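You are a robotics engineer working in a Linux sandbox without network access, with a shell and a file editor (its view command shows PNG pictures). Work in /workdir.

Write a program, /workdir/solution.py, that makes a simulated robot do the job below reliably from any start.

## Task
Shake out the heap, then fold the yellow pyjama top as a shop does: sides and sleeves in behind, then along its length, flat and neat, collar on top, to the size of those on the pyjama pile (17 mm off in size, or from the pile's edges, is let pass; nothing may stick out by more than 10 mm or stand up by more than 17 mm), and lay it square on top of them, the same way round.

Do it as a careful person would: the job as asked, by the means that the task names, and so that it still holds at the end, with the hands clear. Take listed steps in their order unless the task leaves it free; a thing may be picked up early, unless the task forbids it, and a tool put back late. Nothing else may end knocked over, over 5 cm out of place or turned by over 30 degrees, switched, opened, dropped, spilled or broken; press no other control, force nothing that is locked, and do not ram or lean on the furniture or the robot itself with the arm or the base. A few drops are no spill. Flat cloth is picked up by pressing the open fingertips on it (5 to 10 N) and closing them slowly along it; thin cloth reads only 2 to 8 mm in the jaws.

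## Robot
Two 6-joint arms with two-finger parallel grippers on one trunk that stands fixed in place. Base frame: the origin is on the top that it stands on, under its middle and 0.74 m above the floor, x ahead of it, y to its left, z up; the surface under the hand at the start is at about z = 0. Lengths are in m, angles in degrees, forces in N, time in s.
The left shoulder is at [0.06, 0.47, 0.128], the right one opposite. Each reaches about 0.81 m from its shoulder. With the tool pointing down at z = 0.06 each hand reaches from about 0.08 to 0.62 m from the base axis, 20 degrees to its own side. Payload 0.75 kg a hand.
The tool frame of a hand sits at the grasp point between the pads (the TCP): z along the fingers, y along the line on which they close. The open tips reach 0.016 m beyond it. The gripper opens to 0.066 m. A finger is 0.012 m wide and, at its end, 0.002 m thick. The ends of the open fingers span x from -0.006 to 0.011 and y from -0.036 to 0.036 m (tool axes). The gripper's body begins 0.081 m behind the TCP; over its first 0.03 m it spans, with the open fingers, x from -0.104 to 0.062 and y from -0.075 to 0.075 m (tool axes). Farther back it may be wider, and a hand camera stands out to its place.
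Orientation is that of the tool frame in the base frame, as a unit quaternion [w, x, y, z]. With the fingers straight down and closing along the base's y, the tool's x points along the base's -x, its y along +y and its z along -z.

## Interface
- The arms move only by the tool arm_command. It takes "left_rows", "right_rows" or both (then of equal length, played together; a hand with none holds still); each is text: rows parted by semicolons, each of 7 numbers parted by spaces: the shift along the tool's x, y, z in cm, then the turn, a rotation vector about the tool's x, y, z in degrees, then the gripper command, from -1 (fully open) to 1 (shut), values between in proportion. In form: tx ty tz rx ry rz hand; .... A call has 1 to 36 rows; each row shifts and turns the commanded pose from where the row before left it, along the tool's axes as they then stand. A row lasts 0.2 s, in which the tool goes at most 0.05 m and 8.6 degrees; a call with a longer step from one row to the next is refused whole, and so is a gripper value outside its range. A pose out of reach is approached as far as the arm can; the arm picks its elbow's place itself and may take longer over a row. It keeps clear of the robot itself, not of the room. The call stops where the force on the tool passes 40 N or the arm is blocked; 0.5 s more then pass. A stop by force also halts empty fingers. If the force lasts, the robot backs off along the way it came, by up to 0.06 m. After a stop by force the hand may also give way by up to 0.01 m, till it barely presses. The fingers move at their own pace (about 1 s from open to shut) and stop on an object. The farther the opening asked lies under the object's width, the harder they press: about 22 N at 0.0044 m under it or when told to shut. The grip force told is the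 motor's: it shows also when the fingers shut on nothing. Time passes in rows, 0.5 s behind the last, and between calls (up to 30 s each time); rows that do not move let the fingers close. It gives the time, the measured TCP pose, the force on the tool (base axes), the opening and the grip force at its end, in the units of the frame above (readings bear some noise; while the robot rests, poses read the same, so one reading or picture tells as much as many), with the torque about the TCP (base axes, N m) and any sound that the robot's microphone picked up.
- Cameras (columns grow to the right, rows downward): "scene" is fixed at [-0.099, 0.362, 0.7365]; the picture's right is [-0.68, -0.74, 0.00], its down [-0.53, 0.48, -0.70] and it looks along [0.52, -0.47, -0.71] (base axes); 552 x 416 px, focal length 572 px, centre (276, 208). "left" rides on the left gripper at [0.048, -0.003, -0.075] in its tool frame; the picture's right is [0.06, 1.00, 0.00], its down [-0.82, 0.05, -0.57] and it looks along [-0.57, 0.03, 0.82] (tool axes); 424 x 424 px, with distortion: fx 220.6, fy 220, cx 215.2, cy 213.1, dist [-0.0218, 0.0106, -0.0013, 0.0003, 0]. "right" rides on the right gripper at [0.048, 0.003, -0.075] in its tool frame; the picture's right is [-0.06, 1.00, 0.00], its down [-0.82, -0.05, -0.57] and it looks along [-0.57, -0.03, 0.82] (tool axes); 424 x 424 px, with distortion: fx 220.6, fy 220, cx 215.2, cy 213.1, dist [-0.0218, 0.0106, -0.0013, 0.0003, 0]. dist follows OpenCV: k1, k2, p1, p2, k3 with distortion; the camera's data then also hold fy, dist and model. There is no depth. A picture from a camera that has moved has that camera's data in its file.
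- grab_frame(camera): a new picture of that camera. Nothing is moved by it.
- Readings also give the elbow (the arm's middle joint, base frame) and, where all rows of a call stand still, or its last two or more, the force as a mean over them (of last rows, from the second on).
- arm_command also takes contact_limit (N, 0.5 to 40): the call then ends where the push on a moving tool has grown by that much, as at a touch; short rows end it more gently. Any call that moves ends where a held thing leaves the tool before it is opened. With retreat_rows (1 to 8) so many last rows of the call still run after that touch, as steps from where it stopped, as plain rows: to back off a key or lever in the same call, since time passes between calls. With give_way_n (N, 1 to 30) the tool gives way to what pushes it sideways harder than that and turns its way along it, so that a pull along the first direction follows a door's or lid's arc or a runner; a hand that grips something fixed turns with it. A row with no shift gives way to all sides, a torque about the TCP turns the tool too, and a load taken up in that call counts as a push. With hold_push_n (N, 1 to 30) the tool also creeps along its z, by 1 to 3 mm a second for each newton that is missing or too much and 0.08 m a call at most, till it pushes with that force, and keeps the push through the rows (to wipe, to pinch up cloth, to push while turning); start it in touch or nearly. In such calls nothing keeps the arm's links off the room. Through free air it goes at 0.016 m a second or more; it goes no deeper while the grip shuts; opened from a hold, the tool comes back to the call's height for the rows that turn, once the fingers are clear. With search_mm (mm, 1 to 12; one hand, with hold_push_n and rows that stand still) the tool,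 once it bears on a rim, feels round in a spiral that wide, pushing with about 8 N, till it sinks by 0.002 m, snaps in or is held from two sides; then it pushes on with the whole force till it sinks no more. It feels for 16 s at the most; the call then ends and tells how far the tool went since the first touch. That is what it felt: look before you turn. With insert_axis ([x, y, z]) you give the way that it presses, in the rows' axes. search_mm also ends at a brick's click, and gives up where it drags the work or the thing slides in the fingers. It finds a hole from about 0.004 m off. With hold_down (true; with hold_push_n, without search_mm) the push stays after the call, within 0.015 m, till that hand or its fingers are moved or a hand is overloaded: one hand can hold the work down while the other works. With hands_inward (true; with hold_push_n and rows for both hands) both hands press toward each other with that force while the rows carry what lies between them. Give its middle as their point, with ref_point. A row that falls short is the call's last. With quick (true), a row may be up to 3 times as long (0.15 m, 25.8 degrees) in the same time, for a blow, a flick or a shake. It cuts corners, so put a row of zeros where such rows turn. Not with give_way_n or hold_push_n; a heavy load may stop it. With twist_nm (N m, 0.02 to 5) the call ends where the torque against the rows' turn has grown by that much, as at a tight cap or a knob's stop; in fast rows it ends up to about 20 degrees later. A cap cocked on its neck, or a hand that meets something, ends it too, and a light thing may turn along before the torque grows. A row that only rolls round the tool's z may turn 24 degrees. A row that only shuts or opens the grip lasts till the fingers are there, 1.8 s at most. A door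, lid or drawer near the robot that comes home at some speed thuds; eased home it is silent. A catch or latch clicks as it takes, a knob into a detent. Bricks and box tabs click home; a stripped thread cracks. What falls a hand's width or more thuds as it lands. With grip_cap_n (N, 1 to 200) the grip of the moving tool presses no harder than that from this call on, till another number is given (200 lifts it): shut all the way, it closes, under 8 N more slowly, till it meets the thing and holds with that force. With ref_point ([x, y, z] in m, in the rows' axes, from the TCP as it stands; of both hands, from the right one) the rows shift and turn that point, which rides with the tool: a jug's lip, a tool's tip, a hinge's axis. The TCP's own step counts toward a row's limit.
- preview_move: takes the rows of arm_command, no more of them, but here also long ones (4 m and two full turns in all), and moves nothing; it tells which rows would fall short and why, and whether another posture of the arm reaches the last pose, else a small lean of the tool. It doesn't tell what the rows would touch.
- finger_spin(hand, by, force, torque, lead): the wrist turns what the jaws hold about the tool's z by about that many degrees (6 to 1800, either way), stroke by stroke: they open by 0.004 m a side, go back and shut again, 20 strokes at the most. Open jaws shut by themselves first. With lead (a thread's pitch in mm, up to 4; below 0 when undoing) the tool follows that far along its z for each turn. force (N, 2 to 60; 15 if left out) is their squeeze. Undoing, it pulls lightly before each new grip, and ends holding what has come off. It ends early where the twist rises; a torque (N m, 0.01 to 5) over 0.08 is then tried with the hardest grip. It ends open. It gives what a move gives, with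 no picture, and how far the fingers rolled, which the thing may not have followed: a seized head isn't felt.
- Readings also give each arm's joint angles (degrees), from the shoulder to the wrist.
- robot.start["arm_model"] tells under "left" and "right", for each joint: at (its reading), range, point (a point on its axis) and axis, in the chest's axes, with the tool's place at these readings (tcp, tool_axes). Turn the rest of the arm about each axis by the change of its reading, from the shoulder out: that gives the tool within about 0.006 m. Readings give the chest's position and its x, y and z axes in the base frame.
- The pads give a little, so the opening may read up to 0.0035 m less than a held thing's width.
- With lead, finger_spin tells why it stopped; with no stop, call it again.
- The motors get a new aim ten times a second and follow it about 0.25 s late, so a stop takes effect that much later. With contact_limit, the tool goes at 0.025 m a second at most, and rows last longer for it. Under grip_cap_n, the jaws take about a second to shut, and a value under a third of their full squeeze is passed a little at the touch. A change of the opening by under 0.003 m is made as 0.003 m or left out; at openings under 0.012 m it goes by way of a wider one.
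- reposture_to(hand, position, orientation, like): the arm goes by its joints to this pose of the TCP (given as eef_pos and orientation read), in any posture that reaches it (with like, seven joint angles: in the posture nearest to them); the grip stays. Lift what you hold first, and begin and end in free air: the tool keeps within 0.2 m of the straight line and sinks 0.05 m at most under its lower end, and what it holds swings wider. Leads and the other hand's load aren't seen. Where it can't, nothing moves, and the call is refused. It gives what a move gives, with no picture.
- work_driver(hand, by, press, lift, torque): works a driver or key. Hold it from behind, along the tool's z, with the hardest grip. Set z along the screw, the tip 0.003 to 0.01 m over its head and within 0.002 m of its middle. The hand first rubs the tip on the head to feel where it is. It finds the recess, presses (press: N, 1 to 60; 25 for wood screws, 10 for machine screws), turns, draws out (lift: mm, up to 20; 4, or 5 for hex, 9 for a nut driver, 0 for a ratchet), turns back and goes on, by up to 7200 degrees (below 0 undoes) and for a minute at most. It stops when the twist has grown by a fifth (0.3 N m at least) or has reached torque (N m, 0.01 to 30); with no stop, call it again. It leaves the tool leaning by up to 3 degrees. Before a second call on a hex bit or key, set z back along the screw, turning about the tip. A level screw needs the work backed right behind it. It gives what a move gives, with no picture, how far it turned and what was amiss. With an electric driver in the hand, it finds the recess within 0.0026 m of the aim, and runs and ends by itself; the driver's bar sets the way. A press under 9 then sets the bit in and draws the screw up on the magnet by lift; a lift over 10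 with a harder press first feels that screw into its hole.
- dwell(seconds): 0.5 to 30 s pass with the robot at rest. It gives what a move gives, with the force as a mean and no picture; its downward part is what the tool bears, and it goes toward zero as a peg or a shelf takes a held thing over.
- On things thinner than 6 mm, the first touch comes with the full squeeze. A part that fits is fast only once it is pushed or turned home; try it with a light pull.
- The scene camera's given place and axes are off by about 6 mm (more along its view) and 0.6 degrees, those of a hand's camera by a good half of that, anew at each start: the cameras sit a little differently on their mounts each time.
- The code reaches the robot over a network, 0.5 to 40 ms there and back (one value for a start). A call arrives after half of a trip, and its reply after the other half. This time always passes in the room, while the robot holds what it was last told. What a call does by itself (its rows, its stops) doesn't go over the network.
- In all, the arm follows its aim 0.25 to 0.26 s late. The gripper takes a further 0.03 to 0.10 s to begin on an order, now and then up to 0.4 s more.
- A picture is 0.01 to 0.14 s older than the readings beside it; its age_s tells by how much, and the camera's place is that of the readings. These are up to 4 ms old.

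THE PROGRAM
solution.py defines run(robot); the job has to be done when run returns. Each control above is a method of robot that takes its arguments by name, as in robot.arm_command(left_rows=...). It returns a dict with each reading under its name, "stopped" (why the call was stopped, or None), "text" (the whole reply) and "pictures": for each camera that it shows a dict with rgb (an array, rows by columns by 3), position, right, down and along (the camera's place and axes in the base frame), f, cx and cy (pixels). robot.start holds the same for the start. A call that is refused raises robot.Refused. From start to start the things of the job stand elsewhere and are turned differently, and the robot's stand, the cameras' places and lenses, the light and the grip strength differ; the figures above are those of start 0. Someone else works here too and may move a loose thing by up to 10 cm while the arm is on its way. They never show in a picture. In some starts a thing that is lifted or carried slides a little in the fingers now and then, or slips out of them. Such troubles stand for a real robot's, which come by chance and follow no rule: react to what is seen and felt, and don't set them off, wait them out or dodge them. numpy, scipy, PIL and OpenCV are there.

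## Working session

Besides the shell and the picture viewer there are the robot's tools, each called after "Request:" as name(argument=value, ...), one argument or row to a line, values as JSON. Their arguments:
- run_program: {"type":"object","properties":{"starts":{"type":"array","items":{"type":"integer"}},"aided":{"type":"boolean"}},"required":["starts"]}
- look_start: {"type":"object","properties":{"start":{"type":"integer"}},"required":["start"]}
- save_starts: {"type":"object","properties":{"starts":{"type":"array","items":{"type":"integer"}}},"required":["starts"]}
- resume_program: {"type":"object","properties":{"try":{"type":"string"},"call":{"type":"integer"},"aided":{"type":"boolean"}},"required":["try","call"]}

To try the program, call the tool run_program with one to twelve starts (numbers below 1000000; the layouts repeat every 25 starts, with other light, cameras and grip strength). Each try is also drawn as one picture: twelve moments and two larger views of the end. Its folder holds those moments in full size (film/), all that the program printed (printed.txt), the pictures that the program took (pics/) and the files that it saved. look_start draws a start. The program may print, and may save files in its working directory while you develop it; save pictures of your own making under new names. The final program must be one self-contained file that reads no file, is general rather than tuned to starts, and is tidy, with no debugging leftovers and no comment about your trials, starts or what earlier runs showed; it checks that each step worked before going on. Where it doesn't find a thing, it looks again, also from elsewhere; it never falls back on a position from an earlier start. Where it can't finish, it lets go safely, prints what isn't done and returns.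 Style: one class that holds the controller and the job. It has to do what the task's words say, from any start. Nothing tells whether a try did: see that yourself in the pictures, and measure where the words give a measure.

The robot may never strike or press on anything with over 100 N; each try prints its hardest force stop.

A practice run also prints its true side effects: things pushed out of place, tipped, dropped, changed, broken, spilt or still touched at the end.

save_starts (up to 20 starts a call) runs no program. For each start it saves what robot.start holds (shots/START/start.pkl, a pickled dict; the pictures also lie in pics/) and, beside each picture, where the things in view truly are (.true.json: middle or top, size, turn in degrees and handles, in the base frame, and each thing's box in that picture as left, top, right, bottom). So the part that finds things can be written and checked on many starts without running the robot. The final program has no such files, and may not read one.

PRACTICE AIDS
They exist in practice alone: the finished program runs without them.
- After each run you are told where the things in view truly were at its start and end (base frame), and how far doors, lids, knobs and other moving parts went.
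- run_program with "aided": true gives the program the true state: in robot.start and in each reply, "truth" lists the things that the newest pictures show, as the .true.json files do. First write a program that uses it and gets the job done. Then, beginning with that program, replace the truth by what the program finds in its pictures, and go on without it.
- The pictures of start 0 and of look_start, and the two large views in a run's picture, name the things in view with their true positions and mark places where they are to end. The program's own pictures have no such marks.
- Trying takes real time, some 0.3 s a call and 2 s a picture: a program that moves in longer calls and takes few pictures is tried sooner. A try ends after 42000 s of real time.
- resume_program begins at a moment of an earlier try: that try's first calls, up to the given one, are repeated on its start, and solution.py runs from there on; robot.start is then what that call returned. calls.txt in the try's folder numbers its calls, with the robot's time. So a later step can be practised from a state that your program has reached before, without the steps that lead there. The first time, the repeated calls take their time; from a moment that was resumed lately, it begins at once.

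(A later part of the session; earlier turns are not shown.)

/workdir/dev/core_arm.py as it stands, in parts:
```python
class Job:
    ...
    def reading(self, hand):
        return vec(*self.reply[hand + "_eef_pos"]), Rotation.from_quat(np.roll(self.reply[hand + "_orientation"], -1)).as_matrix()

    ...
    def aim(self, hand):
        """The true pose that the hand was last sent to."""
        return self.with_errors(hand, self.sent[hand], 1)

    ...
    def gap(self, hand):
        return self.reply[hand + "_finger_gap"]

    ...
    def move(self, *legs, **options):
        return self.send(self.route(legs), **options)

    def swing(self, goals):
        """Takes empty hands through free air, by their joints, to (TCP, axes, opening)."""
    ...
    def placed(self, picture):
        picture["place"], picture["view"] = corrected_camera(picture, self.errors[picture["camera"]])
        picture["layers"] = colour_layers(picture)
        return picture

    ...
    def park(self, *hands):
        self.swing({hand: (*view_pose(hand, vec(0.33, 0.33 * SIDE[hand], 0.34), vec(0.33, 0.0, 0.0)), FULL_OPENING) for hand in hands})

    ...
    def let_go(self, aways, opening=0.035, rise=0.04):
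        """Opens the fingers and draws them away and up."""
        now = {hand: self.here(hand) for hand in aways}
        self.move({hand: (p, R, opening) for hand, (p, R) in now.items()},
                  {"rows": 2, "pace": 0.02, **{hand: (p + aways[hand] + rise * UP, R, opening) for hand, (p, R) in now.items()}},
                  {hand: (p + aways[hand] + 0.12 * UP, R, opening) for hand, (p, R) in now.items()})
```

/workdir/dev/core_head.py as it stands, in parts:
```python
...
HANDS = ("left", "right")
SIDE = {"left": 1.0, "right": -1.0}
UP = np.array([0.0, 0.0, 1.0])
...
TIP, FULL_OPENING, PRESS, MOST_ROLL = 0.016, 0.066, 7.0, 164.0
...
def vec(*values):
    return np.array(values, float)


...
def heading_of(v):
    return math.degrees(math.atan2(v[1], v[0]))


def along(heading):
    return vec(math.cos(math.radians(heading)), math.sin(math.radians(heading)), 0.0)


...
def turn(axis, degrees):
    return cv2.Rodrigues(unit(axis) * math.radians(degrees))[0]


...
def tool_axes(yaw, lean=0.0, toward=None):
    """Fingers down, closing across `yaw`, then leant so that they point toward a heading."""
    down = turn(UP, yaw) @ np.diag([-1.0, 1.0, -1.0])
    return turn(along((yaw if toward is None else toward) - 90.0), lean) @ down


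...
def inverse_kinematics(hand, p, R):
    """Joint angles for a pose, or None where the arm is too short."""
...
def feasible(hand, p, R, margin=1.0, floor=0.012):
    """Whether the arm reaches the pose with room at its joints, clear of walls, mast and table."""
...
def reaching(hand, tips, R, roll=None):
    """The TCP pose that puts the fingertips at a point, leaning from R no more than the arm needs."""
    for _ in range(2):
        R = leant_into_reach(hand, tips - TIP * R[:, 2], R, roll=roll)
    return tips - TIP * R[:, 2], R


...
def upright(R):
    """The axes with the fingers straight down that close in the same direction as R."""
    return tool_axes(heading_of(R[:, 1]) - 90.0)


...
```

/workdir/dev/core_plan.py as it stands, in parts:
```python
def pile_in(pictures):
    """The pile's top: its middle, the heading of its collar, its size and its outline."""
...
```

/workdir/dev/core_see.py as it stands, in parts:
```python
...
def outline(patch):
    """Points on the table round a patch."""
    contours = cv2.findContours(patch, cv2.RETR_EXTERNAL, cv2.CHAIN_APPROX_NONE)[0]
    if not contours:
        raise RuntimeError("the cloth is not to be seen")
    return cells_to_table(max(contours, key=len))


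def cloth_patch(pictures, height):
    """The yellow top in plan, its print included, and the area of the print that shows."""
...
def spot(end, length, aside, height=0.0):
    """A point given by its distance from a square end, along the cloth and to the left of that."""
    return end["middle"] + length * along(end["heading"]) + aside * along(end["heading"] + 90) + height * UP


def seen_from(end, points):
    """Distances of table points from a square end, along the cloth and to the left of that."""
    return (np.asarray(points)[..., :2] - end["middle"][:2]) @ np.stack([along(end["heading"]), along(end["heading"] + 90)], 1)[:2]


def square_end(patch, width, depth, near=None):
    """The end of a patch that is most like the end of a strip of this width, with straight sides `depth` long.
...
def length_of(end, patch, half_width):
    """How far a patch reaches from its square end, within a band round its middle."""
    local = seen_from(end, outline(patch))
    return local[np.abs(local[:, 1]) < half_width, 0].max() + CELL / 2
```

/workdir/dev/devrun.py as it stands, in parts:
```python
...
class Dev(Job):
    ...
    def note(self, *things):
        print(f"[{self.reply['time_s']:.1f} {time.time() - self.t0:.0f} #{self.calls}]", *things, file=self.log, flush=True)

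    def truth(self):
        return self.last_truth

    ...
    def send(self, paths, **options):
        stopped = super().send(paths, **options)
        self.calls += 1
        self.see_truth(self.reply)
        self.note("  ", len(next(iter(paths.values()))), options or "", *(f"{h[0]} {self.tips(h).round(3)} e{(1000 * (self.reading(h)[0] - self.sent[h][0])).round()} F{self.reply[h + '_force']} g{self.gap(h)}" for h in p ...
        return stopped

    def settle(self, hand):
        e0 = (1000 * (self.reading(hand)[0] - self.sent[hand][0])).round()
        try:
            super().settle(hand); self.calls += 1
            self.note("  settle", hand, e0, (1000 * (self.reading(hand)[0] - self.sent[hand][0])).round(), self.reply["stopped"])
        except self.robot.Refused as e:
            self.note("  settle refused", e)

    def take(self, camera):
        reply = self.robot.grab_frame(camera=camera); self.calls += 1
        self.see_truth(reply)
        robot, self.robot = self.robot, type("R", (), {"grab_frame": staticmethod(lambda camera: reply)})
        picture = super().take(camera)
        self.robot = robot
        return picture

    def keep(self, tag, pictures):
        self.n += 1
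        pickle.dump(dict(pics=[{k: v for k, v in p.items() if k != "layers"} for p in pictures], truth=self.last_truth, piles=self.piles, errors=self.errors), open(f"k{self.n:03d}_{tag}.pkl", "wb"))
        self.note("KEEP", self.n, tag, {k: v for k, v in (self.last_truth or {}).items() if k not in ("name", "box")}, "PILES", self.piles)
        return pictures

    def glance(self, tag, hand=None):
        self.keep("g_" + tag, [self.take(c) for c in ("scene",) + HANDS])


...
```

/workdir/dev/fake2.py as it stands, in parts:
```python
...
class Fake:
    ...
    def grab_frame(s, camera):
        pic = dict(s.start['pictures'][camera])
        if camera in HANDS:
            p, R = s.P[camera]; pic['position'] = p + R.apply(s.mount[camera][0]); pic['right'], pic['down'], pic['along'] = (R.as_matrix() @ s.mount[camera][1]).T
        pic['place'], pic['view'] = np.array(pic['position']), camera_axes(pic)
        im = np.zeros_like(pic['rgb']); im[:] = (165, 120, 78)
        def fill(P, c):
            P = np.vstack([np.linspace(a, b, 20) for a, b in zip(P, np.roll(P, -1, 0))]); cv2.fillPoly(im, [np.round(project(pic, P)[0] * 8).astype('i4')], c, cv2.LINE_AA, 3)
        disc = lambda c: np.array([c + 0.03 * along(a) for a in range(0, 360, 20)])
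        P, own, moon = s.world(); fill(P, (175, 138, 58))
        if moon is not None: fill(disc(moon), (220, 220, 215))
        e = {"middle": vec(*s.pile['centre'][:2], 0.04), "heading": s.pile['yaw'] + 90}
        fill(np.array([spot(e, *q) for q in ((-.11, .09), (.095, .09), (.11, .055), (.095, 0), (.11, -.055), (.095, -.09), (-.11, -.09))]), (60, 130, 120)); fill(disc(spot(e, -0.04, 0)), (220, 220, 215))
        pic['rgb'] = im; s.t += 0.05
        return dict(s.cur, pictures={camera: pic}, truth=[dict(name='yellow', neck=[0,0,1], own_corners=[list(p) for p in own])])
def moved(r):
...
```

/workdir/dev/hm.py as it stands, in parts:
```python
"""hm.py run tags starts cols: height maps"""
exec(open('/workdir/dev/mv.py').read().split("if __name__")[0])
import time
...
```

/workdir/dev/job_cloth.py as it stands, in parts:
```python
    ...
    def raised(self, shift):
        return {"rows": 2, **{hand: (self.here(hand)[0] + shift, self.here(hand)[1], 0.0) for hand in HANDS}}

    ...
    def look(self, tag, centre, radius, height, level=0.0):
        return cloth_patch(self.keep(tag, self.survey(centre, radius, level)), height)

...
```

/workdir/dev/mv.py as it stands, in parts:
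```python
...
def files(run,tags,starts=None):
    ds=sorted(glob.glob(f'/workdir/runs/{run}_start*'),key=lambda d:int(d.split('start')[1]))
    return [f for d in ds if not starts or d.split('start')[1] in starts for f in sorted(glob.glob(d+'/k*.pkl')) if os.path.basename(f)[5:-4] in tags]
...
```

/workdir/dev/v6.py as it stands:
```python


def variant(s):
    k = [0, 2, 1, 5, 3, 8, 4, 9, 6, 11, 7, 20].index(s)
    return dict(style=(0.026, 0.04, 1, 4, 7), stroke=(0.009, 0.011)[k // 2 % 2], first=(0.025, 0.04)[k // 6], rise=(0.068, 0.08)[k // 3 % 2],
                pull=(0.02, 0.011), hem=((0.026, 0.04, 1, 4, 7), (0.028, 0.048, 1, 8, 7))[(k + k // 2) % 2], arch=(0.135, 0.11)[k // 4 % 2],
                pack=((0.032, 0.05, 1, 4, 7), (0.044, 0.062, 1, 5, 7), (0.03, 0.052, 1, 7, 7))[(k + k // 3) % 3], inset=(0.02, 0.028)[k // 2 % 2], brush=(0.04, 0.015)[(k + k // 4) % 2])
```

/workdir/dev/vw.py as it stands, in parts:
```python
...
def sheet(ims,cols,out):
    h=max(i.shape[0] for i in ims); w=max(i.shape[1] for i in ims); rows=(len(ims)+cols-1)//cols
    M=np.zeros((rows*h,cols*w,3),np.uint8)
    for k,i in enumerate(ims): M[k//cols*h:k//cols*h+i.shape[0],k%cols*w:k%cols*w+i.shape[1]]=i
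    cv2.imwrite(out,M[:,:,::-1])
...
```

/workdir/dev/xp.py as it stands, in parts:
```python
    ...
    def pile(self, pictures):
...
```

View /workdir/pics/v.png

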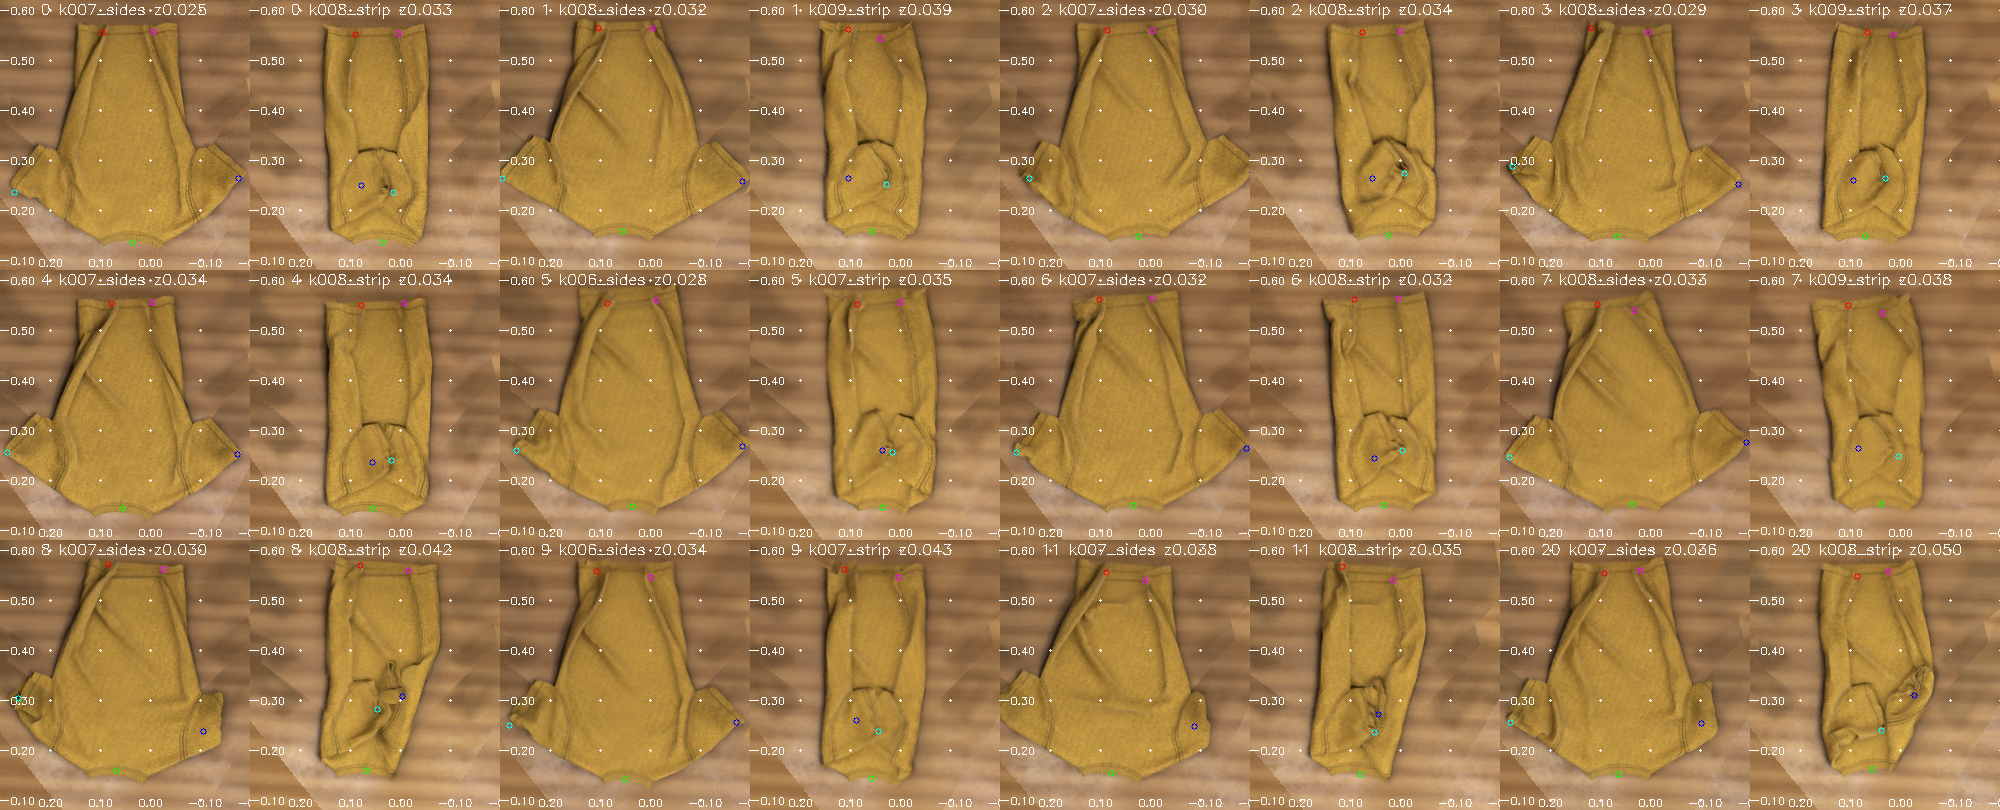

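```bash
cd /workdir; for s in 4 0; do grep -nE "KEEP|PINCH pack|\] (pack|pile|strip) " runs/016_start$s/log.txt | cut -c1-60 | tail -18 | head -14; done; sed -n '255,262p' runs/016_start4/calls.txt | cut -c1-150; wc -l runs/016_start4/calls.txt; cat dev/tl.py
```

```text
179:[346.7 1986 #229] KEEP 9 pack {'centre': [0.259, 0.04, 0
180:[346.7 1986 #229] pack {'middle': array([0.3541, 0.0442,
185:[359.1 2000 #236] KEEP 10 g_pushed {'centre': [0.259, 0.
192:[367.4 2006 #245] KEEP 11 pile {'centre': [0.259, 0.04, 
193:[367.4 2006 #245] pile {'middle': array([ 0.4395, -0.151
198:[377.4 2079 #249] PINCH pack left (0.03, 0.052, 1, 7, 7)
201:[386.5 2211 #251] PINCH pack right (0.03, 0.052, 1, 7, 7
205:[396.7 2368 #254] PINCH pack right (0.03, 0.052, 1, 7, 7
207:[397.6 2383 #258] KEEP 12 g_pack_lift {'centre': [0.258,
217:[413.9 2519 #266] PINCH pack left (0.05, 0.064, 1, 6, 8)
220:[422.9 2611 #268] PINCH pack right (0.05, 0.064, 1, 6, 8
222:[424.4 2624 #272] KEEP 13 g_pack_lift {'centre': [0.262,
225:[426.1 2638 #276] KEEP 14 g_pack_up {'centre': [0.255, 0
227:[429.1 2666 #280] KEEP 15 g_pack_over {'centre': [0.325,
156:[301.3 1660 #203] strip {'middle': array([0.5689, 0.0502
172:[332.3 1885 #222] KEEP 9 pack {'centre': [0.247, 0.044, 
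173:[332.3 1885 #222] pack {'middle': array([0.3541, 0.0486,
178:[343.6 1896 #229] KEEP 10 g_pushed {'centre': [0.247, 0.
185:[351.9 1903 #238] KEEP 11 pile {'centre': [0.247, 0.044,
186:[351.9 1903 #238] pile {'middle': array([ 0.3524, -0.178
191:[362.1 1975 #242] PINCH pack left (0.032, 0.05, 1, 4, 7)
194:[366.7 2052 #244] PINCH pack right (0.032, 0.05, 1, 4, 7
196:[367.6 2070 #248] KEEP 12 g_pack_lift {'centre': [0.249,
206:[384.0 2221 #256] PINCH pack left (0.05, 0.064, 1, 6, 8)
209:[388.5 2293 #258] PINCH pack right (0.05, 0.064, 1, 6, 8
211:[390.0 2320 #262] KEEP 13 g_pack_lift {'centre': [0.254,
214:[391.6 2345 #266] KEEP 14 g_pack_up {'centre': [0.244, 0
216:[394.5 2378 #270] KEEP 15 g_pack_over {'centre': [0.249,
255 397.6 s arm_command
256 397.6 s grab_frame
257 397.6 s grab_frame
258 397.7 s grab_frame
259 398.6 s arm_command
260 400.7 s arm_command
261 402.2 s arm_command
262 402.9 s reposture_to
314 runs/016_start4/calls.txt
"""offline helpers"""
import sys,glob,pickle,os,numpy as np,cv2,time
sys.path.insert(0,'/workdir/dev'); import vw
for _f in ('core_head','core_cam','core_see'): exec(open(f'/workdir/dev/{_f}.py').read())
def old_picture(f):
    d=vw.load(f); p=dict(d['pic']); p['camera']=d['cam']; p['axes']=camera_axes(p); p['position']=np.asarray(p['position'],float)
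    if d['cam']!='scene': p['joints']=np.array(d['read'][d['cam']+'_joint angles'])[[0,1,3,4,5,6]]*JOINT_SIGN[d['cam']]
    p['tag']=d['tag']; p['truth']=d.get('truth'); return p
def place(p,errors):
    p['place'],p['view']=corrected_camera(p,errors[p['camera']]); p['layers']=colour_layers(p); return p
def mosaic(pics,height=0.003,up=2,box=(0.0,0.7,-0.55,0.45),power=3):
    """rgb mosaic, +x up, +y left"""
    x0,x1,y0,y1=box; res=CELL/up
    X,Y=np.meshgrid(np.arange(x1,x0,-res),np.arange(y1,y0,-res),indexing='ij'); P=np.stack([X,Y,np.full(X.shape,height)],-1)
    acc=np.zeros(X.shape+(3,),'f4'); W=np.zeros(X.shape,'f4')
    for p in pics:
        uv,d=project(p,P); ok=cv2.remap(p['layers'][...,3].copy(),uv,None,cv2.INTER_LINEAR)>0.99
        im=cv2.remap(p['rgb'],uv,None,cv2.INTER_CUBIC).astype('f4')
        m=(p['layers'][...,0]>0.8)&(p['layers'][...,3]>0)
        g=np.array([175,135,60])/np.median(p['rgb'][m],0) if m.sum()>500 else 1.0
        st=(p['place'][2]-height)/np.linalg.norm(P-p['place'],axis=2)
        w=np.minimum(cv2.distanceTransform(ok.astype('u1'),cv2.DIST_L2,3)/15,1)*(np.clip(st-0.35,0,1)**2/d**2)**power
        acc+=im*g*w[...,None]; W+=w
    return np.clip(acc/(W[...,None]+1e-12),0,255).astype('u1')
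def px(p,box,up=2): return int(round((box[3]-p[1])/CELL*up)),int(round((box[1]-p[0])/CELL*up))
def show_mask(m): return np.ascontiguousarray(m[::-1,::-1])
```

```bash
cd /workdir/dev; cat > e5.py <<'E'

def load(run_, tag):
    import glob
    d = pickle.load(open(sorted(glob.glob(f"/workdir/runs/{run_}/k*_{tag}.pkl"))[-1], "rb"))
    return d

def restored(job, run_, tag):
    d = load(run_, tag); job.errors = d["errors"]
    return [job.placed(p) for p in d["pics"]]

def scoop(job, hand, corner, inward, R, first, opening, tilt, press, drop, film):
    R = turn(np.cross(inward, UP), tilt) @ R
    c, s = math.cos(math.radians(tilt)), math.sin(math.radians(tilt))
    tips = corner + (first - c * opening / 2) * inward + s * opening / 2 * UP
    job.move({hand: (tips + 0.025 * UP, R, opening)}, {"rows": 3, hand: (tips + 0.004 * UP, R, opening)})
    p, R = job.aim(hand)
    job.pressed.add(hand)
    axis = (-R[2]).round(4).tolist()
    shift = opening / 2 * (c * inward - drop * s * UP)
    path = [(p, R, opening)] * 5 + [(p + min(k, 8) / 8 * shift, R, opening * max(0, 1 - (k - 1) / 8)) for k in range(1, 11)]
    if film:
        job.send({hand: path[:5]}, hold_push_n=press, insert_axis=axis); job.keep("g_s", [job.take(hand)])
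        for a, b in ((5, 9), (9, 11), (11, 15)):
            job.send({hand: path[a:b]}); job.keep("g_s", [job.take(hand)])
    else:
        job.send({hand: path}, hold_push_n=press, insert_axis=axis); job.keep("g_s", [job.take(hand)])
    p, R = job.sent[hand]
    job.sent[hand] = vec(p[0], p[1], job.reading(hand)[0][2] - 0.005), R
    job.note("PINCH", hand, job.gap(hand))

def run(robot):
    import json
    q = json.load(open("/workdir/dev/queue.json")); v = q.pop(0); json.dump(q, open("/workdir/dev/queue.json", "w"))
    job = Dev(robot); job.v = variant(4); job.note(v)
    try:
        patch = cloth_patch(restored(job, v["src"], "pack"), 0.014)[0]
        pack = square_end(patch, 0.19, 0.17, 180); pack["length"] = length_of(pack, patch, 0.085)
        local = seen_from(pack, outline(patch))
        grasps = {}
        for hand in HANDS:
            side = -SIDE[hand]
            k = np.argmax(local @ (1, side * 1.0)); corner = spot(pack, *local[k])
            inward = along(pack["heading"] + 180 - SIDE[hand] * v["skew"])
            corner = corner + v.get("aside", 0) * (-SIDE[hand]) * along(90) + v.get("ahead", 0) * along(0)
            opts = []
            for yaw, lean in itertools.product((90, -90), range(-40, 41, 5)):
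                R = tool_axes(heading_of(inward) + yaw, lean); T = turn(np.cross(inward, UP), v["tilt"]) @ R
                if all(feasible(hand, corner + d * inward + 0.005 * UP - TIP * T[:, 2], T, 1.0, 0.03) for d in (0, 0.04)):
                    opts.append((abs(lean) + 0.1 * abs(inverse_kinematics(hand, corner - TIP * T[:, 2], T)[5] ) + (30 if T[1, 0] * SIDE[hand] * v.get("cam", 1) > 0 else 0), lean, R))
            grasps[hand] = corner, inward, min(opts, key=lambda o: o[0])[2]
            job.note(hand, corner, [(round(o[0]), o[1]) for o in opts])
        job.park(*HANDS); job.settle("left"); job.settle("right")
        job.swing({h: (*reaching(h, c + 0.01 * i + 0.1 * UP, turn(np.cross(i, UP), v["tilt"]) @ R), v["opening"]) for h, (c, i, R) in grasps.items()})
        for hand in HANDS:
            scoop(job, hand, *grasps[hand], v["first"], v["opening"], v["tilt"], v.get("press", 7), v.get("drop", 1), v.get("film"))
        job.move(job.raised(0.07 * UP + 0.015 * along(0)))
        job.glance("lift"); t = job.truth(); print(v, t["neck"], t["own_corners"][:2], [job.gap(h) for h in HANDS])
    except Exception as e:
        job.note(traceback.format_exc()); print("failed", e)
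E
./mk job_pile.py job_cloth.py devrun.py v6.py e5.py
cat > /tmp/t5.py <<'E'
import sys,os
exec(open('/workdir/dev/fake2.py').read().split("if __name__")[0])
os.makedirs('/tmp/fk0',exist_ok=True); os.chdir('/tmp/fk0'); os.system('rm -f log.txt')
q=open('/workdir/dev/queue.json').read()
for k in range(len(json.loads(q))): r=Fake(4); ns['run'](r)
open('/workdir/dev/queue.json','w').write(q)
E
echo '[{"src":"016_start4","skew":40,"tilt":16,"first":0.042,"opening":0.062,"film":1},{"src":"016_start4","skew":40,"tilt":26,"first":0.042,"opening":0.062,"film":1},{"src":"016_start4","skew":90,"ahead":0.02,"tilt":20,"first":0.042,"opening":0.062,"film":1}]' > queue.json; python3 /tmp/t5.py | cut -c1-200; grep -E "\] (left|right) " /tmp/fk0/log.txt | cut -c1-250
```

```text
{'src': '016_start4', 'skew': 40, 'tilt': 16, 'first': 0.042, 'opening': 0.062, 'film': 1} [0, 0, 1] [[0.0, 0.0, 0.0], [0.0, 0.0, 0.0]] [0.004, 0.004]
{'src': '016_start4', 'skew': 40, 'tilt': 26, 'first': 0.042, 'opening': 0.062, 'film': 1} [0, 0, 1] [[0.0, 0.0, 0.0], [0.0, 0.0, 0.0]] [0.004, 0.004]
{'src': '016_start4', 'skew': 90, 'ahead': 0.02, 'tilt': 20, 'first': 0.042, 'opening': 0.062, 'film': 1} [0, 0, 1] [[0.0, 0.0, 0.0], [0.0, 0.0, 0.0]] [0.004, 0.004]
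[0.0 0 #0] left [0.148 0.14  0.   ] [(29, -20), (26, -15), (23, -10), (19, -5), (15, 0), (20, 5), (26, 10), (31, 15), (36, 20), (41, 25), (47, 30), (47, -15), (42, -10), (38, -5), (33, 0), (39, 5), (45, 10), (52, 15), (59, 20), (67, 25), (73, 30)]
[0.0 0 #0] right [ 0.16  -0.056  0.   ] [(39, 5), (45, 10), (52, 15), (58, 20), (65, 25), (72, 30), (30, -20), (26, -15), (23, -10), (19, -5), (14, 0), (20, 5), (25, 10), (30, 15)]
[0.0 0 #0] left [0.148 0.14  0.   ] [(26, -10), (40, -10), (35, -5), (31, 0), (36, 5), (42, 10)]
[0.0 0 #0] right [ 0.16  -0.056  0.   ] [(43, 10), (25, -10), (21, -5), (16, 0), (22, 5), (27, 10)]
[0.0 0 #0] left [0.168 0.14  0.   ] [(52, -20), (48, -15), (43, -10), (39, -5), (5, 0), (12, 5), (19, 10), (26, 15), (33, 20), (39, 25), (55, -20), (52, -15), (49, -10), (46, -5), (43, 0), (19, 5), (25, 10), (30, 15), (36, 20), (41, 25)]
[0.0 0 #0] right [ 0.18  -0.056  0.   ] [(46, -5), (12, 0), (18, 5), (24, 10), (29, 15), (35, 20), (40, 25), (53, -20), (49, -15), (44, -10), (40, -5), (36, 0), (12, 5), (19, 10), (25, 15), (32, 20), (38, 25)]
```

Request:
resume_program(
  try="016_start4",
  call=245,
  aided=true,
)

```text
start 4: the program ran to its end; ended at 401 s after 26 calls; force stops 0; side effects: pj pile was pushed out of place; pj top is still touched; picture: runs/017_start4/film.png
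truly, at the start (base frame, m): yellow pyjama top middle [0.288, 0.057, 0.032], its own corners (two of the hem, then the upper outer ends) [[0.209, 0.053, 0.001], [0.281, 0.062, 0.001], [0.337, -0.041, 0.001], [0.233, 0.134, 0.001]], the middle of its top edge [0.372, 0.035, 0.005], 20% lying open; folded pyjama top middle [0.457, -0.412, 0.031], turned -117.0 degrees; folded pyjama top middle [0.466, -0.408, 0.01], turned -119.0 degrees
truly, at the end (base frame, m): yellow pyjama top middle [0.267, 0.041, 0.021], its own corners (two of the hem, then the upper outer ends) [[0.168, 0.074, 0.043], [0.196, -0.028, 0.061], [0.242, 0.056, 0.014], [0.242, 0.006, 0.022]], the middle of its top edge [0.157, 0.052, 0.039], 27% lying open; folded pyjama top middle [0.448, -0.151, 0.031], turned -55.0 degrees; folded pyjama top middle [0.454, -0.147, 0.01], turned -56.0 degrees
{'src': '016_start4', 'skew': 40, 'tilt': 16, 'first': 0.042, 'opening': 0.062, 'film': 1} [0.157, 0.052, 0.039] [[0.168, 0.074, 0.043], [0.196, -0.028, 0.061]] [0.0067, 0.0075]
```

Request:
resume_program(
  try="016_start4",
  call=245,
  aided=true,
)

```text
start 4: the program ran to its end; ended at 396 s after 26 calls; force stops 0; side effects: pj pile was pushed out of place; pj top is still touched; picture: runs/018_start4/film.png
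truly, at the start (base frame, m): yellow pyjama top middle [0.288, 0.057, 0.032], its own corners (two of the hem, then the upper outer ends) [[0.209, 0.053, 0.001], [0.281, 0.062, 0.001], [0.337, -0.041, 0.001], [0.233, 0.134, 0.001]], the middle of its top edge [0.372, 0.035, 0.005], 20% lying open; folded pyjama top middle [0.457, -0.412, 0.031], turned -117.0 degrees; folded pyjama top middle [0.466, -0.408, 0.01], turned -119.0 degrees
truly, at the end (base frame, m): yellow pyjama top middle [0.266, 0.042, 0.023], its own corners (two of the hem, then the upper outer ends) [[0.168, 0.073, 0.05], [0.195, -0.026, 0.058], [0.241, 0.057, 0.018], [0.242, 0.007, 0.026]], the middle of its top edge [0.158, 0.05, 0.048], 27% lying open; folded pyjama top middle [0.448, -0.151, 0.031], turned -55.0 degrees; folded pyjama top middle [0.454, -0.147, 0.01], turned -56.0 degrees
{'src': '016_start4', 'skew': 40, 'tilt': 26, 'first': 0.042, 'opening': 0.062, 'film': 1} [0.158, 0.05, 0.048] [[0.168, 0.073, 0.05], [0.195, -0.026, 0.058]] [0.0053, 0.0062]
```

Request:
resume_program(
  try="016_start4",
  call=245,
  aided=true,
)

```text
start 4: the program ran to its end; ended at 398 s after 26 calls; force stops 0; side effects: pj pile was pushed out of place; pj top is still touched; picture: runs/019_start4/film.png
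truly, at the start (base frame, m): yellow pyjama top middle [0.288, 0.057, 0.032], its own corners (two of the hem, then the upper outer ends) [[0.209, 0.053, 0.001], [0.281, 0.062, 0.001], [0.337, -0.041, 0.001], [0.233, 0.134, 0.001]], the middle of its top edge [0.372, 0.035, 0.005], 20% lying open; folded pyjama top middle [0.457, -0.412, 0.031], turned -117.0 degrees; folded pyjama top middle [0.466, -0.408, 0.01], turned -119.0 degrees
truly, at the end (base frame, m): yellow pyjama top middle [0.261, 0.04, 0.03], its own corners (two of the hem, then the upper outer ends) [[0.168, 0.076, 0.034], [0.183, -0.028, 0.065], [0.237, 0.051, 0.022], [0.24, 0.005, 0.032]], the middle of its top edge [0.156, 0.054, 0.032], 25% lying open; folded pyjama top middle [0.448, -0.151, 0.031], turned -55.0 degrees; folded pyjama top middle [0.454, -0.147, 0.01], turned -56.0 degrees
{'src': '016_start4', 'skew': 90, 'ahead': 0.02, 'tilt': 20, 'first': 0.042, 'opening': 0.062, 'film': 1} [0.156, 0.054, 0.032] [[0.168, 0.076, 0.034], [0.183, -0.028, 0.065]] [0.0079, 0.0082]
```

```bash
cd /workdir; cat > dev/sv.py <<'E'
"""sv.py runs tags cols scale [crop]: raw pictures of resumed runs"""
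exec(open('/workdir/dev/mv.py').read().split("if __name__")[0])
a=sys.argv; ims=[]
for run in a[1].split(','):
  for f in files(run,a[2].split(',')):
    for p in vw.load(f)['pics']:
        im=p['rgb']; im=np.clip(im*min(1.8,200/np.percentile(im,97)),0,255).astype('u1')
        if p['camera']!='scene':
            if 'g_s' in f: im=im[70:250,110:330]
            im=im[::-1,::-1]
        w=int(a[4]); im=cv2.resize(im,(w,int(w*0.82)),interpolation=cv2.INTER_CUBIC if im.shape[1]<w else cv2.INTER_AREA)
        cv2.putText(im,run+' '+os.path.basename(f)[1:-4]+' '+p['camera'][0],(3,14),0,0.45,(255,255,255),1); ims.append(im)
vw.sheet(ims,int(a[3]),'/workdir/pics/v.png')
E
python3 dev/sv.py 017,018,019 g_s,g_lift 6 320; for r in 017 018 019; do grep -E "^\[[^]]*\] +[0-9]" runs/${r}_start4/log.txt | sed -E 's/^\[[^]]*\] +//; s/, .insert_axis.: \[[^]]*\]//' | tail -11 | cut -c1-90; echo; done
```

```text
5  l [0.157 0.132 0.013] e[-1. -1.  0.] F[-0.8, 0.1, 2.5] g0.062 
5 {'hold_push_n': 7} l [0.157 0.133 0.012] e[-0.  1. -1.] F[0.7, -2.5, 2.4] g0.0613 
4  l [0.168 0.129 0.01 ] e[-1.  6.  1.] F[-2.1, 3.6, 0.6] g0.0385 
2  l [0.174 0.122 0.008] e[-1.  4.  2.] F[-0.5, 3.6, 2.0] g0.0232 
4  l [0.179 0.115 0.009] e[-1.  2.  5.] F[-0.5, 3.6, 5.9] g0.007 
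5  r [ 0.169 -0.049  0.016] e[-0. -1.  3.] F[-4.1, -9.0, 20.5] g0.0622 
5 {'hold_push_n': 7} r [ 0.169 -0.049  0.015] e[-0. -1.  3.] F[-0.5, 2.0, 3.8] g0.0615 
4  r [ 0.179 -0.043  0.011] e[-2. -5.  3.] F[-3.0, -6.7, 5.5] g0.0387 
2  r [ 0.185 -0.04   0.008] e[-1. -6.  2.] F[-1.8, -2.7, 2.5] g0.0233 
4  r [ 0.191 -0.032  0.009] e[-1. -3.  5.] F[-2.3, -2.4, 3.8] g0.0084 
2  l [0.194 0.119 0.062] e[ -2.   5. -12.] F[0.0, 0.2, -2.9] g0.0067 r [ 0.206 -0.035  0.0

5  l [0.159 0.131 0.018] e[-0. -0.  0.] F[0.0, 0.1, 2.7] g0.062 
5 {'hold_push_n': 7} l [0.158 0.132 0.017] e[-1.  1.  0.] F[-0.6, -2.4, 2.4] g0.0613 
4  l [0.168 0.128 0.012] e[-2.  6.  2.] F[-4.0, 7.6, 7.5] g0.0388 
2  l [0.174 0.123 0.009] e[-1.  5.  2.] F[-1.2, 3.2, 2.3] g0.0142 
4  l [0.18  0.115 0.009] e[-0.  1.  5.] F[-0.3, 2.2, 5.9] g0.0054 
5  r [ 0.171 -0.048  0.017] e[ 0. -1. -1.] F[-0.9, 0.5, 1.5] g0.062 
5 {'hold_push_n': 7} r [ 0.171 -0.048  0.016] e[-0. -1. -1.] F[-1.3, 1.0, 4.9] g0.0612 
4  r [ 0.18  -0.043  0.012] e[-1. -5.  1.] F[-2.0, -6.1, 4.2] g0.0386 
2  r [ 0.186 -0.037  0.008] e[-0. -3.  1.] F[-1.7, -3.7, 2.4] g0.023 
4  r [ 0.191 -0.031  0.008] e[-1. -2.  4.] F[-2.3, -3.2, 8.5] g0.0064 
2  l [0.193 0.119 0.063] e[ -2.   5. -11.] F[0.1, -1.5, -3.1] g0.0053 r [ 0.206 -0.034  0.

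5  l [0.168 0.126 0.015] e[-0. -1.  0.] F[-0.2, -0.2, 1.2] g0.062 
5 {'hold_push_n': 7} l [0.168 0.128 0.014] e[-0.  1. -1.] F[1.3, -4.1, 3.0] g0.0609 
4  l [0.169 0.118 0.01 ] e[0. 5. 0.] F[-1.5, 3.0, 1.5] g0.0384 
2  l [0.168 0.11  0.008] e[-0.  5.  1.] F[-1.8, 4.3, 1.4] g0.0216 
4  l [0.168 0.102 0.008] e[-0.  4.  4.] F[-2.5, 5.4, 5.2] g0.0085 
5  r [ 0.181 -0.044  0.014] e[ 1. -1. -1.] F[-0.5, 0.4, 1.5] g0.062 
5 {'hold_push_n': 7} r [ 0.181 -0.044  0.013] e[ 1. -1. -1.] F[0.6, -0.6, 2.1] g0.0616 
4  r [ 0.181 -0.033  0.01 ] e[ 2. -4.  0.] F[-0.7, -4.4, 2.9] g0.0389 
2  r [ 0.182 -0.025  0.007] e[ 2. -4.  0.] F[-0.9, -3.8, 0.3] g0.0236 
4  r [ 0.182 -0.017  0.007] e[ 2. -3.  3.] F[-1.3, -4.1, 5.2] g0.0086 
2  l [0.181 0.103 0.062] e[ -3.   5. -12.] F[0.1, -1.4, -2.7] g0.0079 r [ 0.194 -0.018  0.
```

View /workdir/pics/v.png

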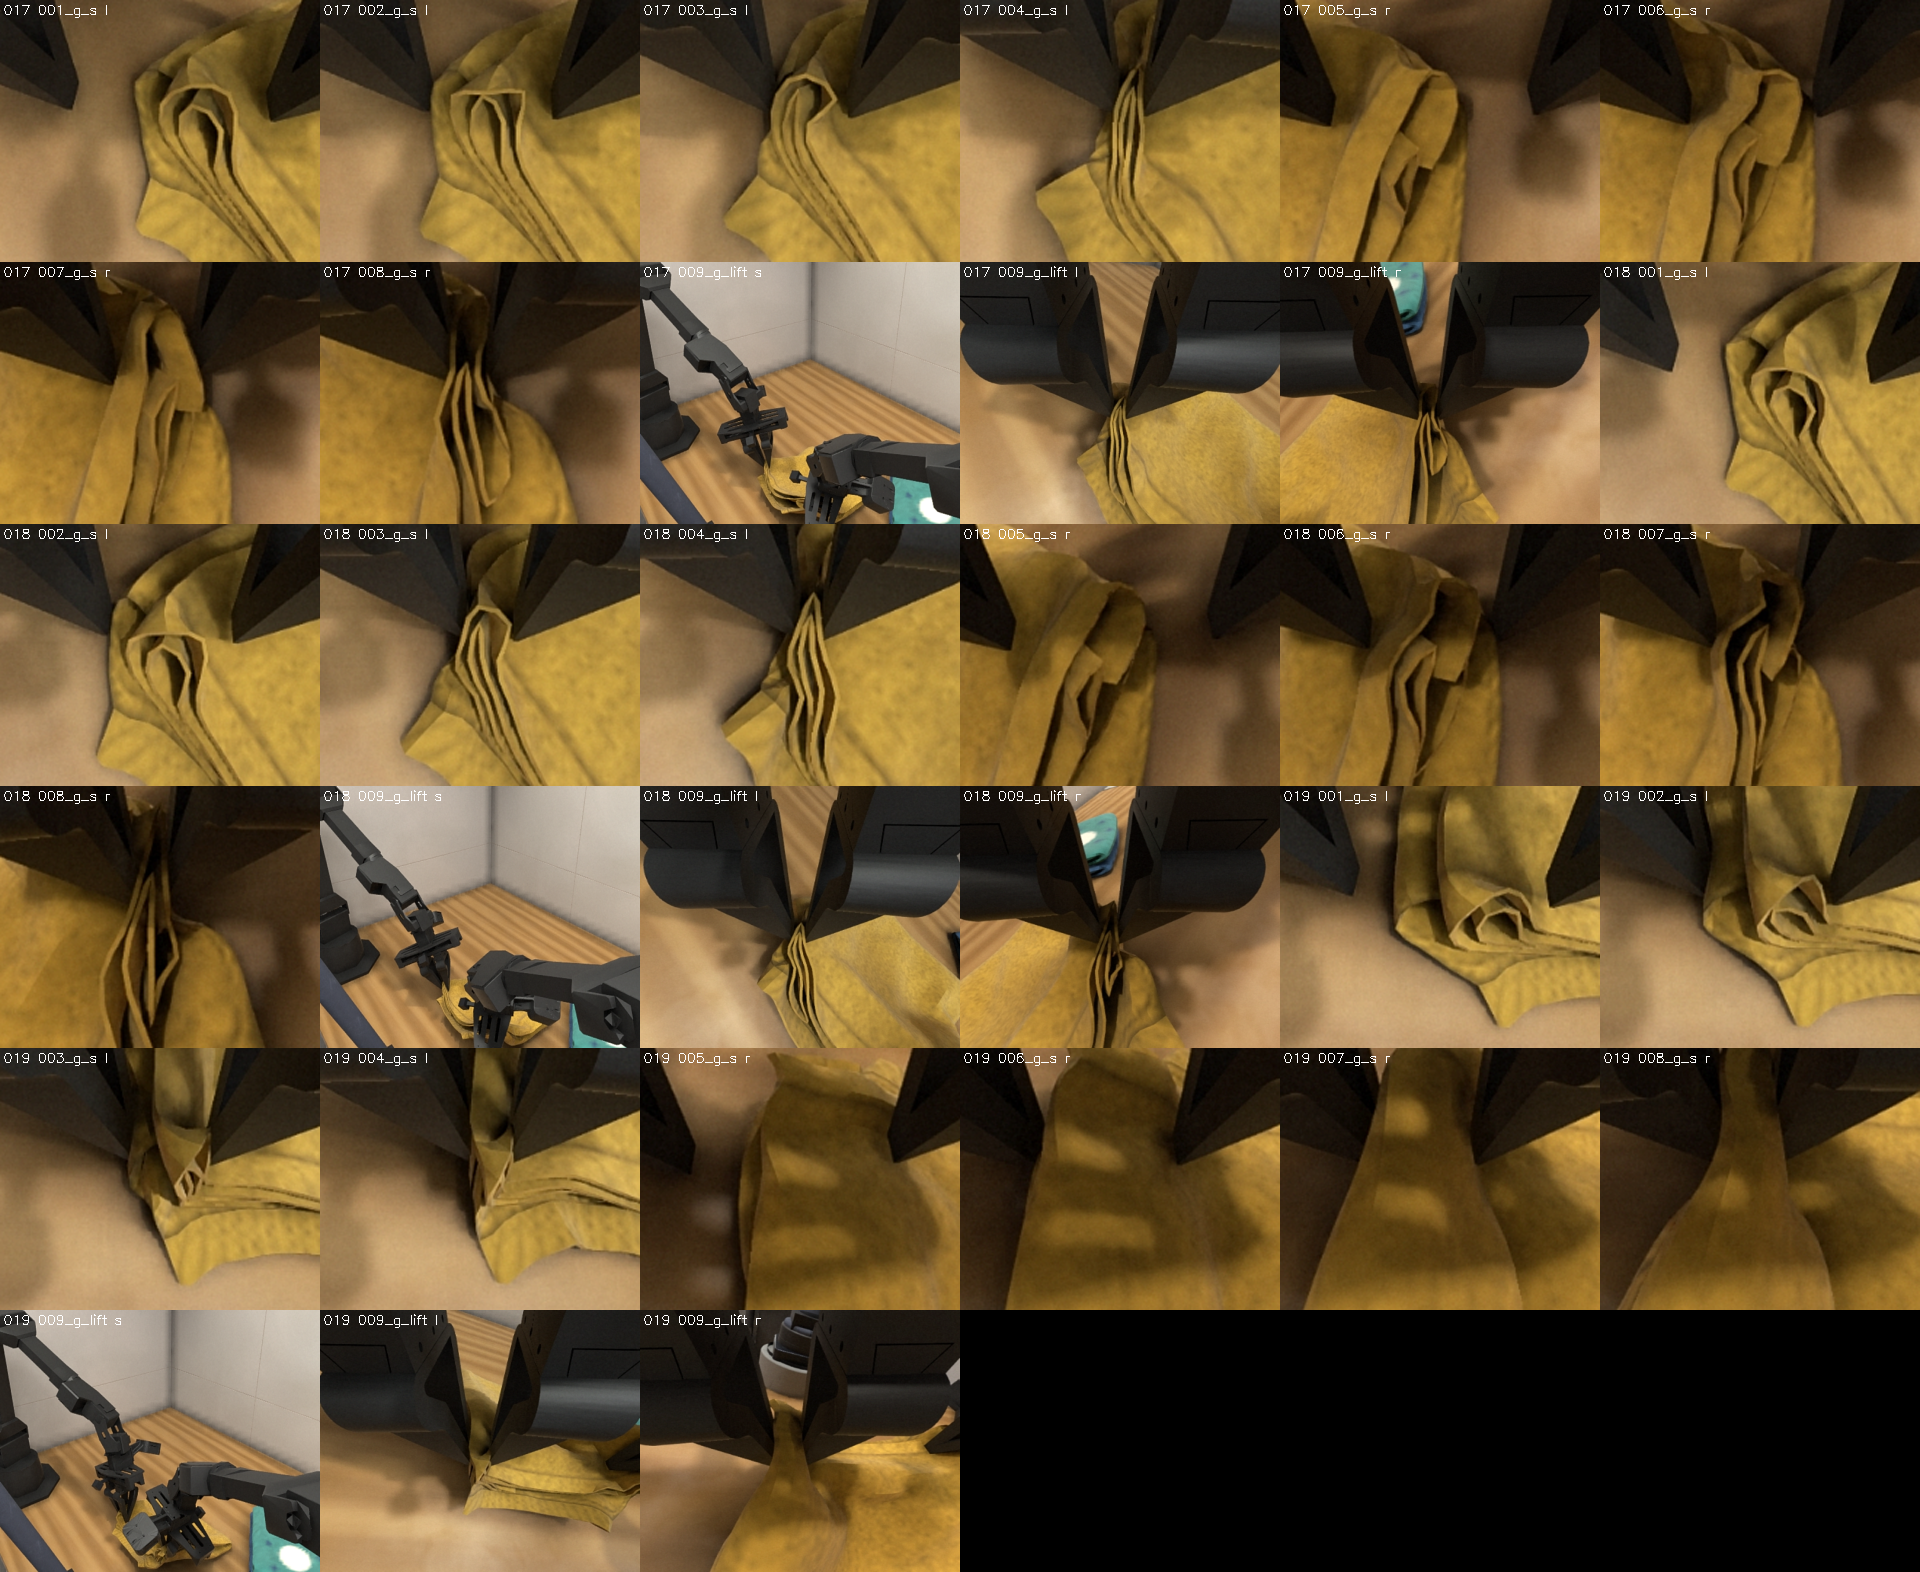

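```bash
cd /workdir/dev; python3 - <<'E'
s=open('e5.py').read()
a=s.index('        job.move(job.raised(0.07')
b=s.index('    except Exception')
s=s[:a]+'''        pile = pile_in(restored(job, v["src"], "pile")); heading, top, fold = pile["heading"], 0.042, -pack["length"] / 2
        held = {h: seen_from(pack, job.tips(h)) for h in HANDS}
        hang = np.mean([held[h][0] for h in HANDS]); job.note("held", held, pack)
        flat = {h: turn(UP, 90 - heading_of(grasps[h][1]) - 90) @ upright(grasps[h][2]) for h in HANDS}
        def leg(frame, ahead, high, skew=0, tilt=0, **more):
            out = dict(more)
            for h in HANDS:
                R = turn(UP, frame["heading"] + SIDE[h] * skew) @ turn((0, 1, 0), tilt) @ flat[h]
                out[h] = (spot(frame, ahead + held[h][0] - hang, -held[h][1] + v.get("taut", 0.002) * SIDE[h], high), R, 0.0)
            return out
        end = {"middle": spot(pack, hang, 0), "heading": pack["heading"] + 180}
        job.move(job.raised(0.04 * UP + 0.005 * along(0)), leg(end, 0.25 * hang, 0.65 * hang + 0.02, -v["skew"] / 2, pace=0.03), leg(end, 0.7 * hang, hang + top + 0.04, pace=0.03))
        job.glance("up")
        over = leg(pile, fold - 0.005, top + hang + 0.03, pace=0.035)
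        job.move(over, dict(over, rows=3))
        job.move(leg(pile, fold + 0.005, top + hang - 0.005, pace=0.03),
                 *(leg(pile, fold + hang * ahead, top + v["level"] + hang * high, v["last"] * ahead, v.get("over", 0) * ahead, pace=0.03) for ahead, high in ((0.55, 0.58), (0.92, 0.12), (1, 0))),
                 leg(pile, fold + hang, top + v["level"], v["last"], v.get("over", 0), rows=2))
        job.glance("down")
        job.let_go({h: v["brush"] * along(heading + SIDE[h] * v["last"]) for h in HANDS}, v.get("open", 0.032), 0.008)
        job.look("laid", pile["middle"], 0.11, 0.056, 0.05); print(job.truth()["top_z"])
'''+s[b:]
open('e5.py','w').write(s)
E
./mk job_pile.py job_cloth.py devrun.py v6.py e5.py
echo '[{"src":"016_start4","skew":40,"tilt":22,"first":0.04,"opening":0.06,"level":0.016,"last":30,"brush":0.04},{"src":"016_start4","skew":25,"tilt":20,"first":0.04,"opening":0.06,"level":0.016,"last":0,"brush":0.04},{"src":"016_start4","skew":40,"tilt":22,"first":0.034,"opening":0.056,"level":0.02,"last":30,"brush":0.015,"open":0.045}]' > queue.json; sed -i "s/neck=\[0,0,1\], own/neck=[0,0,1], top_z=0, own/" fake2.py; python3 /tmp/t5.py | cut -c1-200; grep -E "\] (left|right|held) " /tmp/fk0/log.txt | cut -c1-250
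```

```text
0
0
0
[0.0 0 #0] left [0.148 0.14  0.   ] [(24, -10), (21, -5), (16, 0), (22, 5), (27, 10), (46, -15), (41, -10), (36, -5), (32, 0), (37, 5), (44, 10)]
[0.0 0 #0] right [ 0.16  -0.056  0.   ] [(44, 10), (51, 15), (58, 20), (66, 25), (30, -20), (27, -15), (24, -10), (20, -5), (15, 0), (21, 5), (26, 10), (31, 15)]
[18.1 1 #10] held {'left': array([ 0.1749, -0.072 ]), 'right': array([0.1648, 0.0719])} {'middle': array([0.3541, 0.0442, 0.    ]), 'heading': -179.36487063540437, 'width': 0.21145635931435972, 'fit': 0.99316996, 'length': 0.22571272621940827}
[0.0 0 #0] left [0.148 0.14  0.   ] [(31, -15), (35, -5), (31, 0), (36, 5), (41, 10), (47, 15)]
[0.0 0 #0] right [ 0.16  -0.056  0.   ] [(46, -15), (41, -10), (36, -5), (31, 0), (36, 5), (42, 10), (47, 15), (53, 20), (35, -20), (31, -15), (26, -10), (22, -5), (17, 0)]
[19.5 1 #10] held {'left': array([ 0.1693, -0.0809]), 'right': array([0.1592, 0.0807])} {'middle': array([0.3541, 0.0442, 0.    ]), 'heading': -179.36487063540437, 'width': 0.21145635931435972, 'fit': 0.99316996, 'length': 0.22571272621940827}
[0.0 0 #0] left [0.148 0.14  0.   ] [(24, -10), (21, -5), (16, 0), (22, 5), (27, 10), (46, -15), (41, -10), (36, -5), (32, 0), (37, 5), (44, 10)]
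[0.0 0 #0] right [ 0.16  -0.056  0.   ] [(44, 10), (51, 15), (58, 20), (66, 25), (30, -20), (27, -15), (24, -10), (20, -5), (15, 0), (21, 5), (26, 10), (31, 15)]
[18.1 0 #10] held {'left': array([ 0.1795, -0.0759]), 'right': array([0.1694, 0.0758])} {'middle': array([0.3541, 0.0442, 0.    ]), 'heading': -179.36487063540437, 'width': 0.21145635931435972, 'fit': 0.99316996, 'length': 0.22571272621940827}
```

Request:
resume_program(
  try="016_start4",
  call=245,
)

```text
start 4: the program ran to its end; ended at 411 s after 32 calls; force stops 0; side effects: pj pile was pushed out of place; picture: runs/020_start4/film.png
truly, at the start (base frame, m): yellow pyjama top middle [0.288, 0.057, 0.032], its own corners (two of the hem, then the upper outer ends) [[0.209, 0.053, 0.001], [0.281, 0.062, 0.001], [0.337, -0.041, 0.001], [0.233, 0.134, 0.001]], the middle of its top edge [0.372, 0.035, 0.005], 20% lying open; folded pyjama top middle [0.457, -0.412, 0.031], turned -117.0 degrees; folded pyjama top middle [0.466, -0.408, 0.01], turned -119.0 degrees
truly, at the end (base frame, m): yellow pyjama top middle [0.433, -0.17, 0.055], its own corners (two of the hem, then the upper outer ends) [[0.495, -0.093, 0.051], [0.54, -0.17, 0.055], [0.427, -0.153, 0.059], [0.439, -0.194, 0.046]], the middle of its top edge [0.5, -0.106, 0.054], 29% lying open; folded pyjama top middle [0.448, -0.151, 0.031], turned -55.0 degrees; folded pyjama top middle [0.454, -0.147, 0.01], turned -56.0 degrees
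failed 'NoneType' object is not subscriptable
```

Request:
resume_program(
  try="016_start4",
  call=245,
  aided=true,
)

```text
start 4: the program ran to its end; ended at 411 s after 32 calls; force stops 0; side effects: pj pile was pushed out of place; picture: runs/021_start4/film.png
truly, at the start (base frame, m): yellow pyjama top middle [0.288, 0.057, 0.032], its own corners (two of the hem, then the upper outer ends) [[0.209, 0.053, 0.001], [0.281, 0.062, 0.001], [0.337, -0.041, 0.001], [0.233, 0.134, 0.001]], the middle of its top edge [0.372, 0.035, 0.005], 20% lying open; folded pyjama top middle [0.457, -0.412, 0.031], turned -117.0 degrees; folded pyjama top middle [0.466, -0.408, 0.01], turned -119.0 degrees
truly, at the end (base frame, m): yellow pyjama top middle [0.431, -0.171, 0.055], its own corners (two of the hem, then the upper outer ends) [[0.493, -0.096, 0.051], [0.526, -0.17, 0.063], [0.424, -0.167, 0.055], [0.44, -0.196, 0.047]], the middle of its top edge [0.502, -0.109, 0.052], 30% lying open; folded pyjama top middle [0.448, -0.151, 0.031], turned -55.0 degrees; folded pyjama top middle [0.454, -0.147, 0.01], turned -56.0 degrees
0.079
```

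Request:
resume_program(
  try="016_start4",
  call=245,
  aided=true,
)

```text
start 4: the program ran to its end; ended at 411 s after 32 calls; force stops 0; side effects: pj pile was pushed out of place; picture: runs/022_start4/film.png
truly, at the start (base frame, m): yellow pyjama top middle [0.288, 0.057, 0.032], its own corners (two of the hem, then the upper outer ends) [[0.209, 0.053, 0.001], [0.281, 0.062, 0.001], [0.337, -0.041, 0.001], [0.233, 0.134, 0.001]], the middle of its top edge [0.372, 0.035, 0.005], 20% lying open; folded pyjama top middle [0.457, -0.412, 0.031], turned -117.0 degrees; folded pyjama top middle [0.466, -0.408, 0.01], turned -119.0 degrees
truly, at the end (base frame, m): yellow pyjama top middle [0.433, -0.173, 0.055], its own corners (two of the hem, then the upper outer ends) [[0.493, -0.093, 0.053], [0.536, -0.168, 0.062], [0.425, -0.161, 0.057], [0.431, -0.2, 0.046]], the middle of its top edge [0.496, -0.111, 0.057], 29% lying open; folded pyjama top middle [0.448, -0.151, 0.031], turned -55.0 degrees; folded pyjama top middle [0.454, -0.147, 0.01], turned -56.0 degrees
0.083
```

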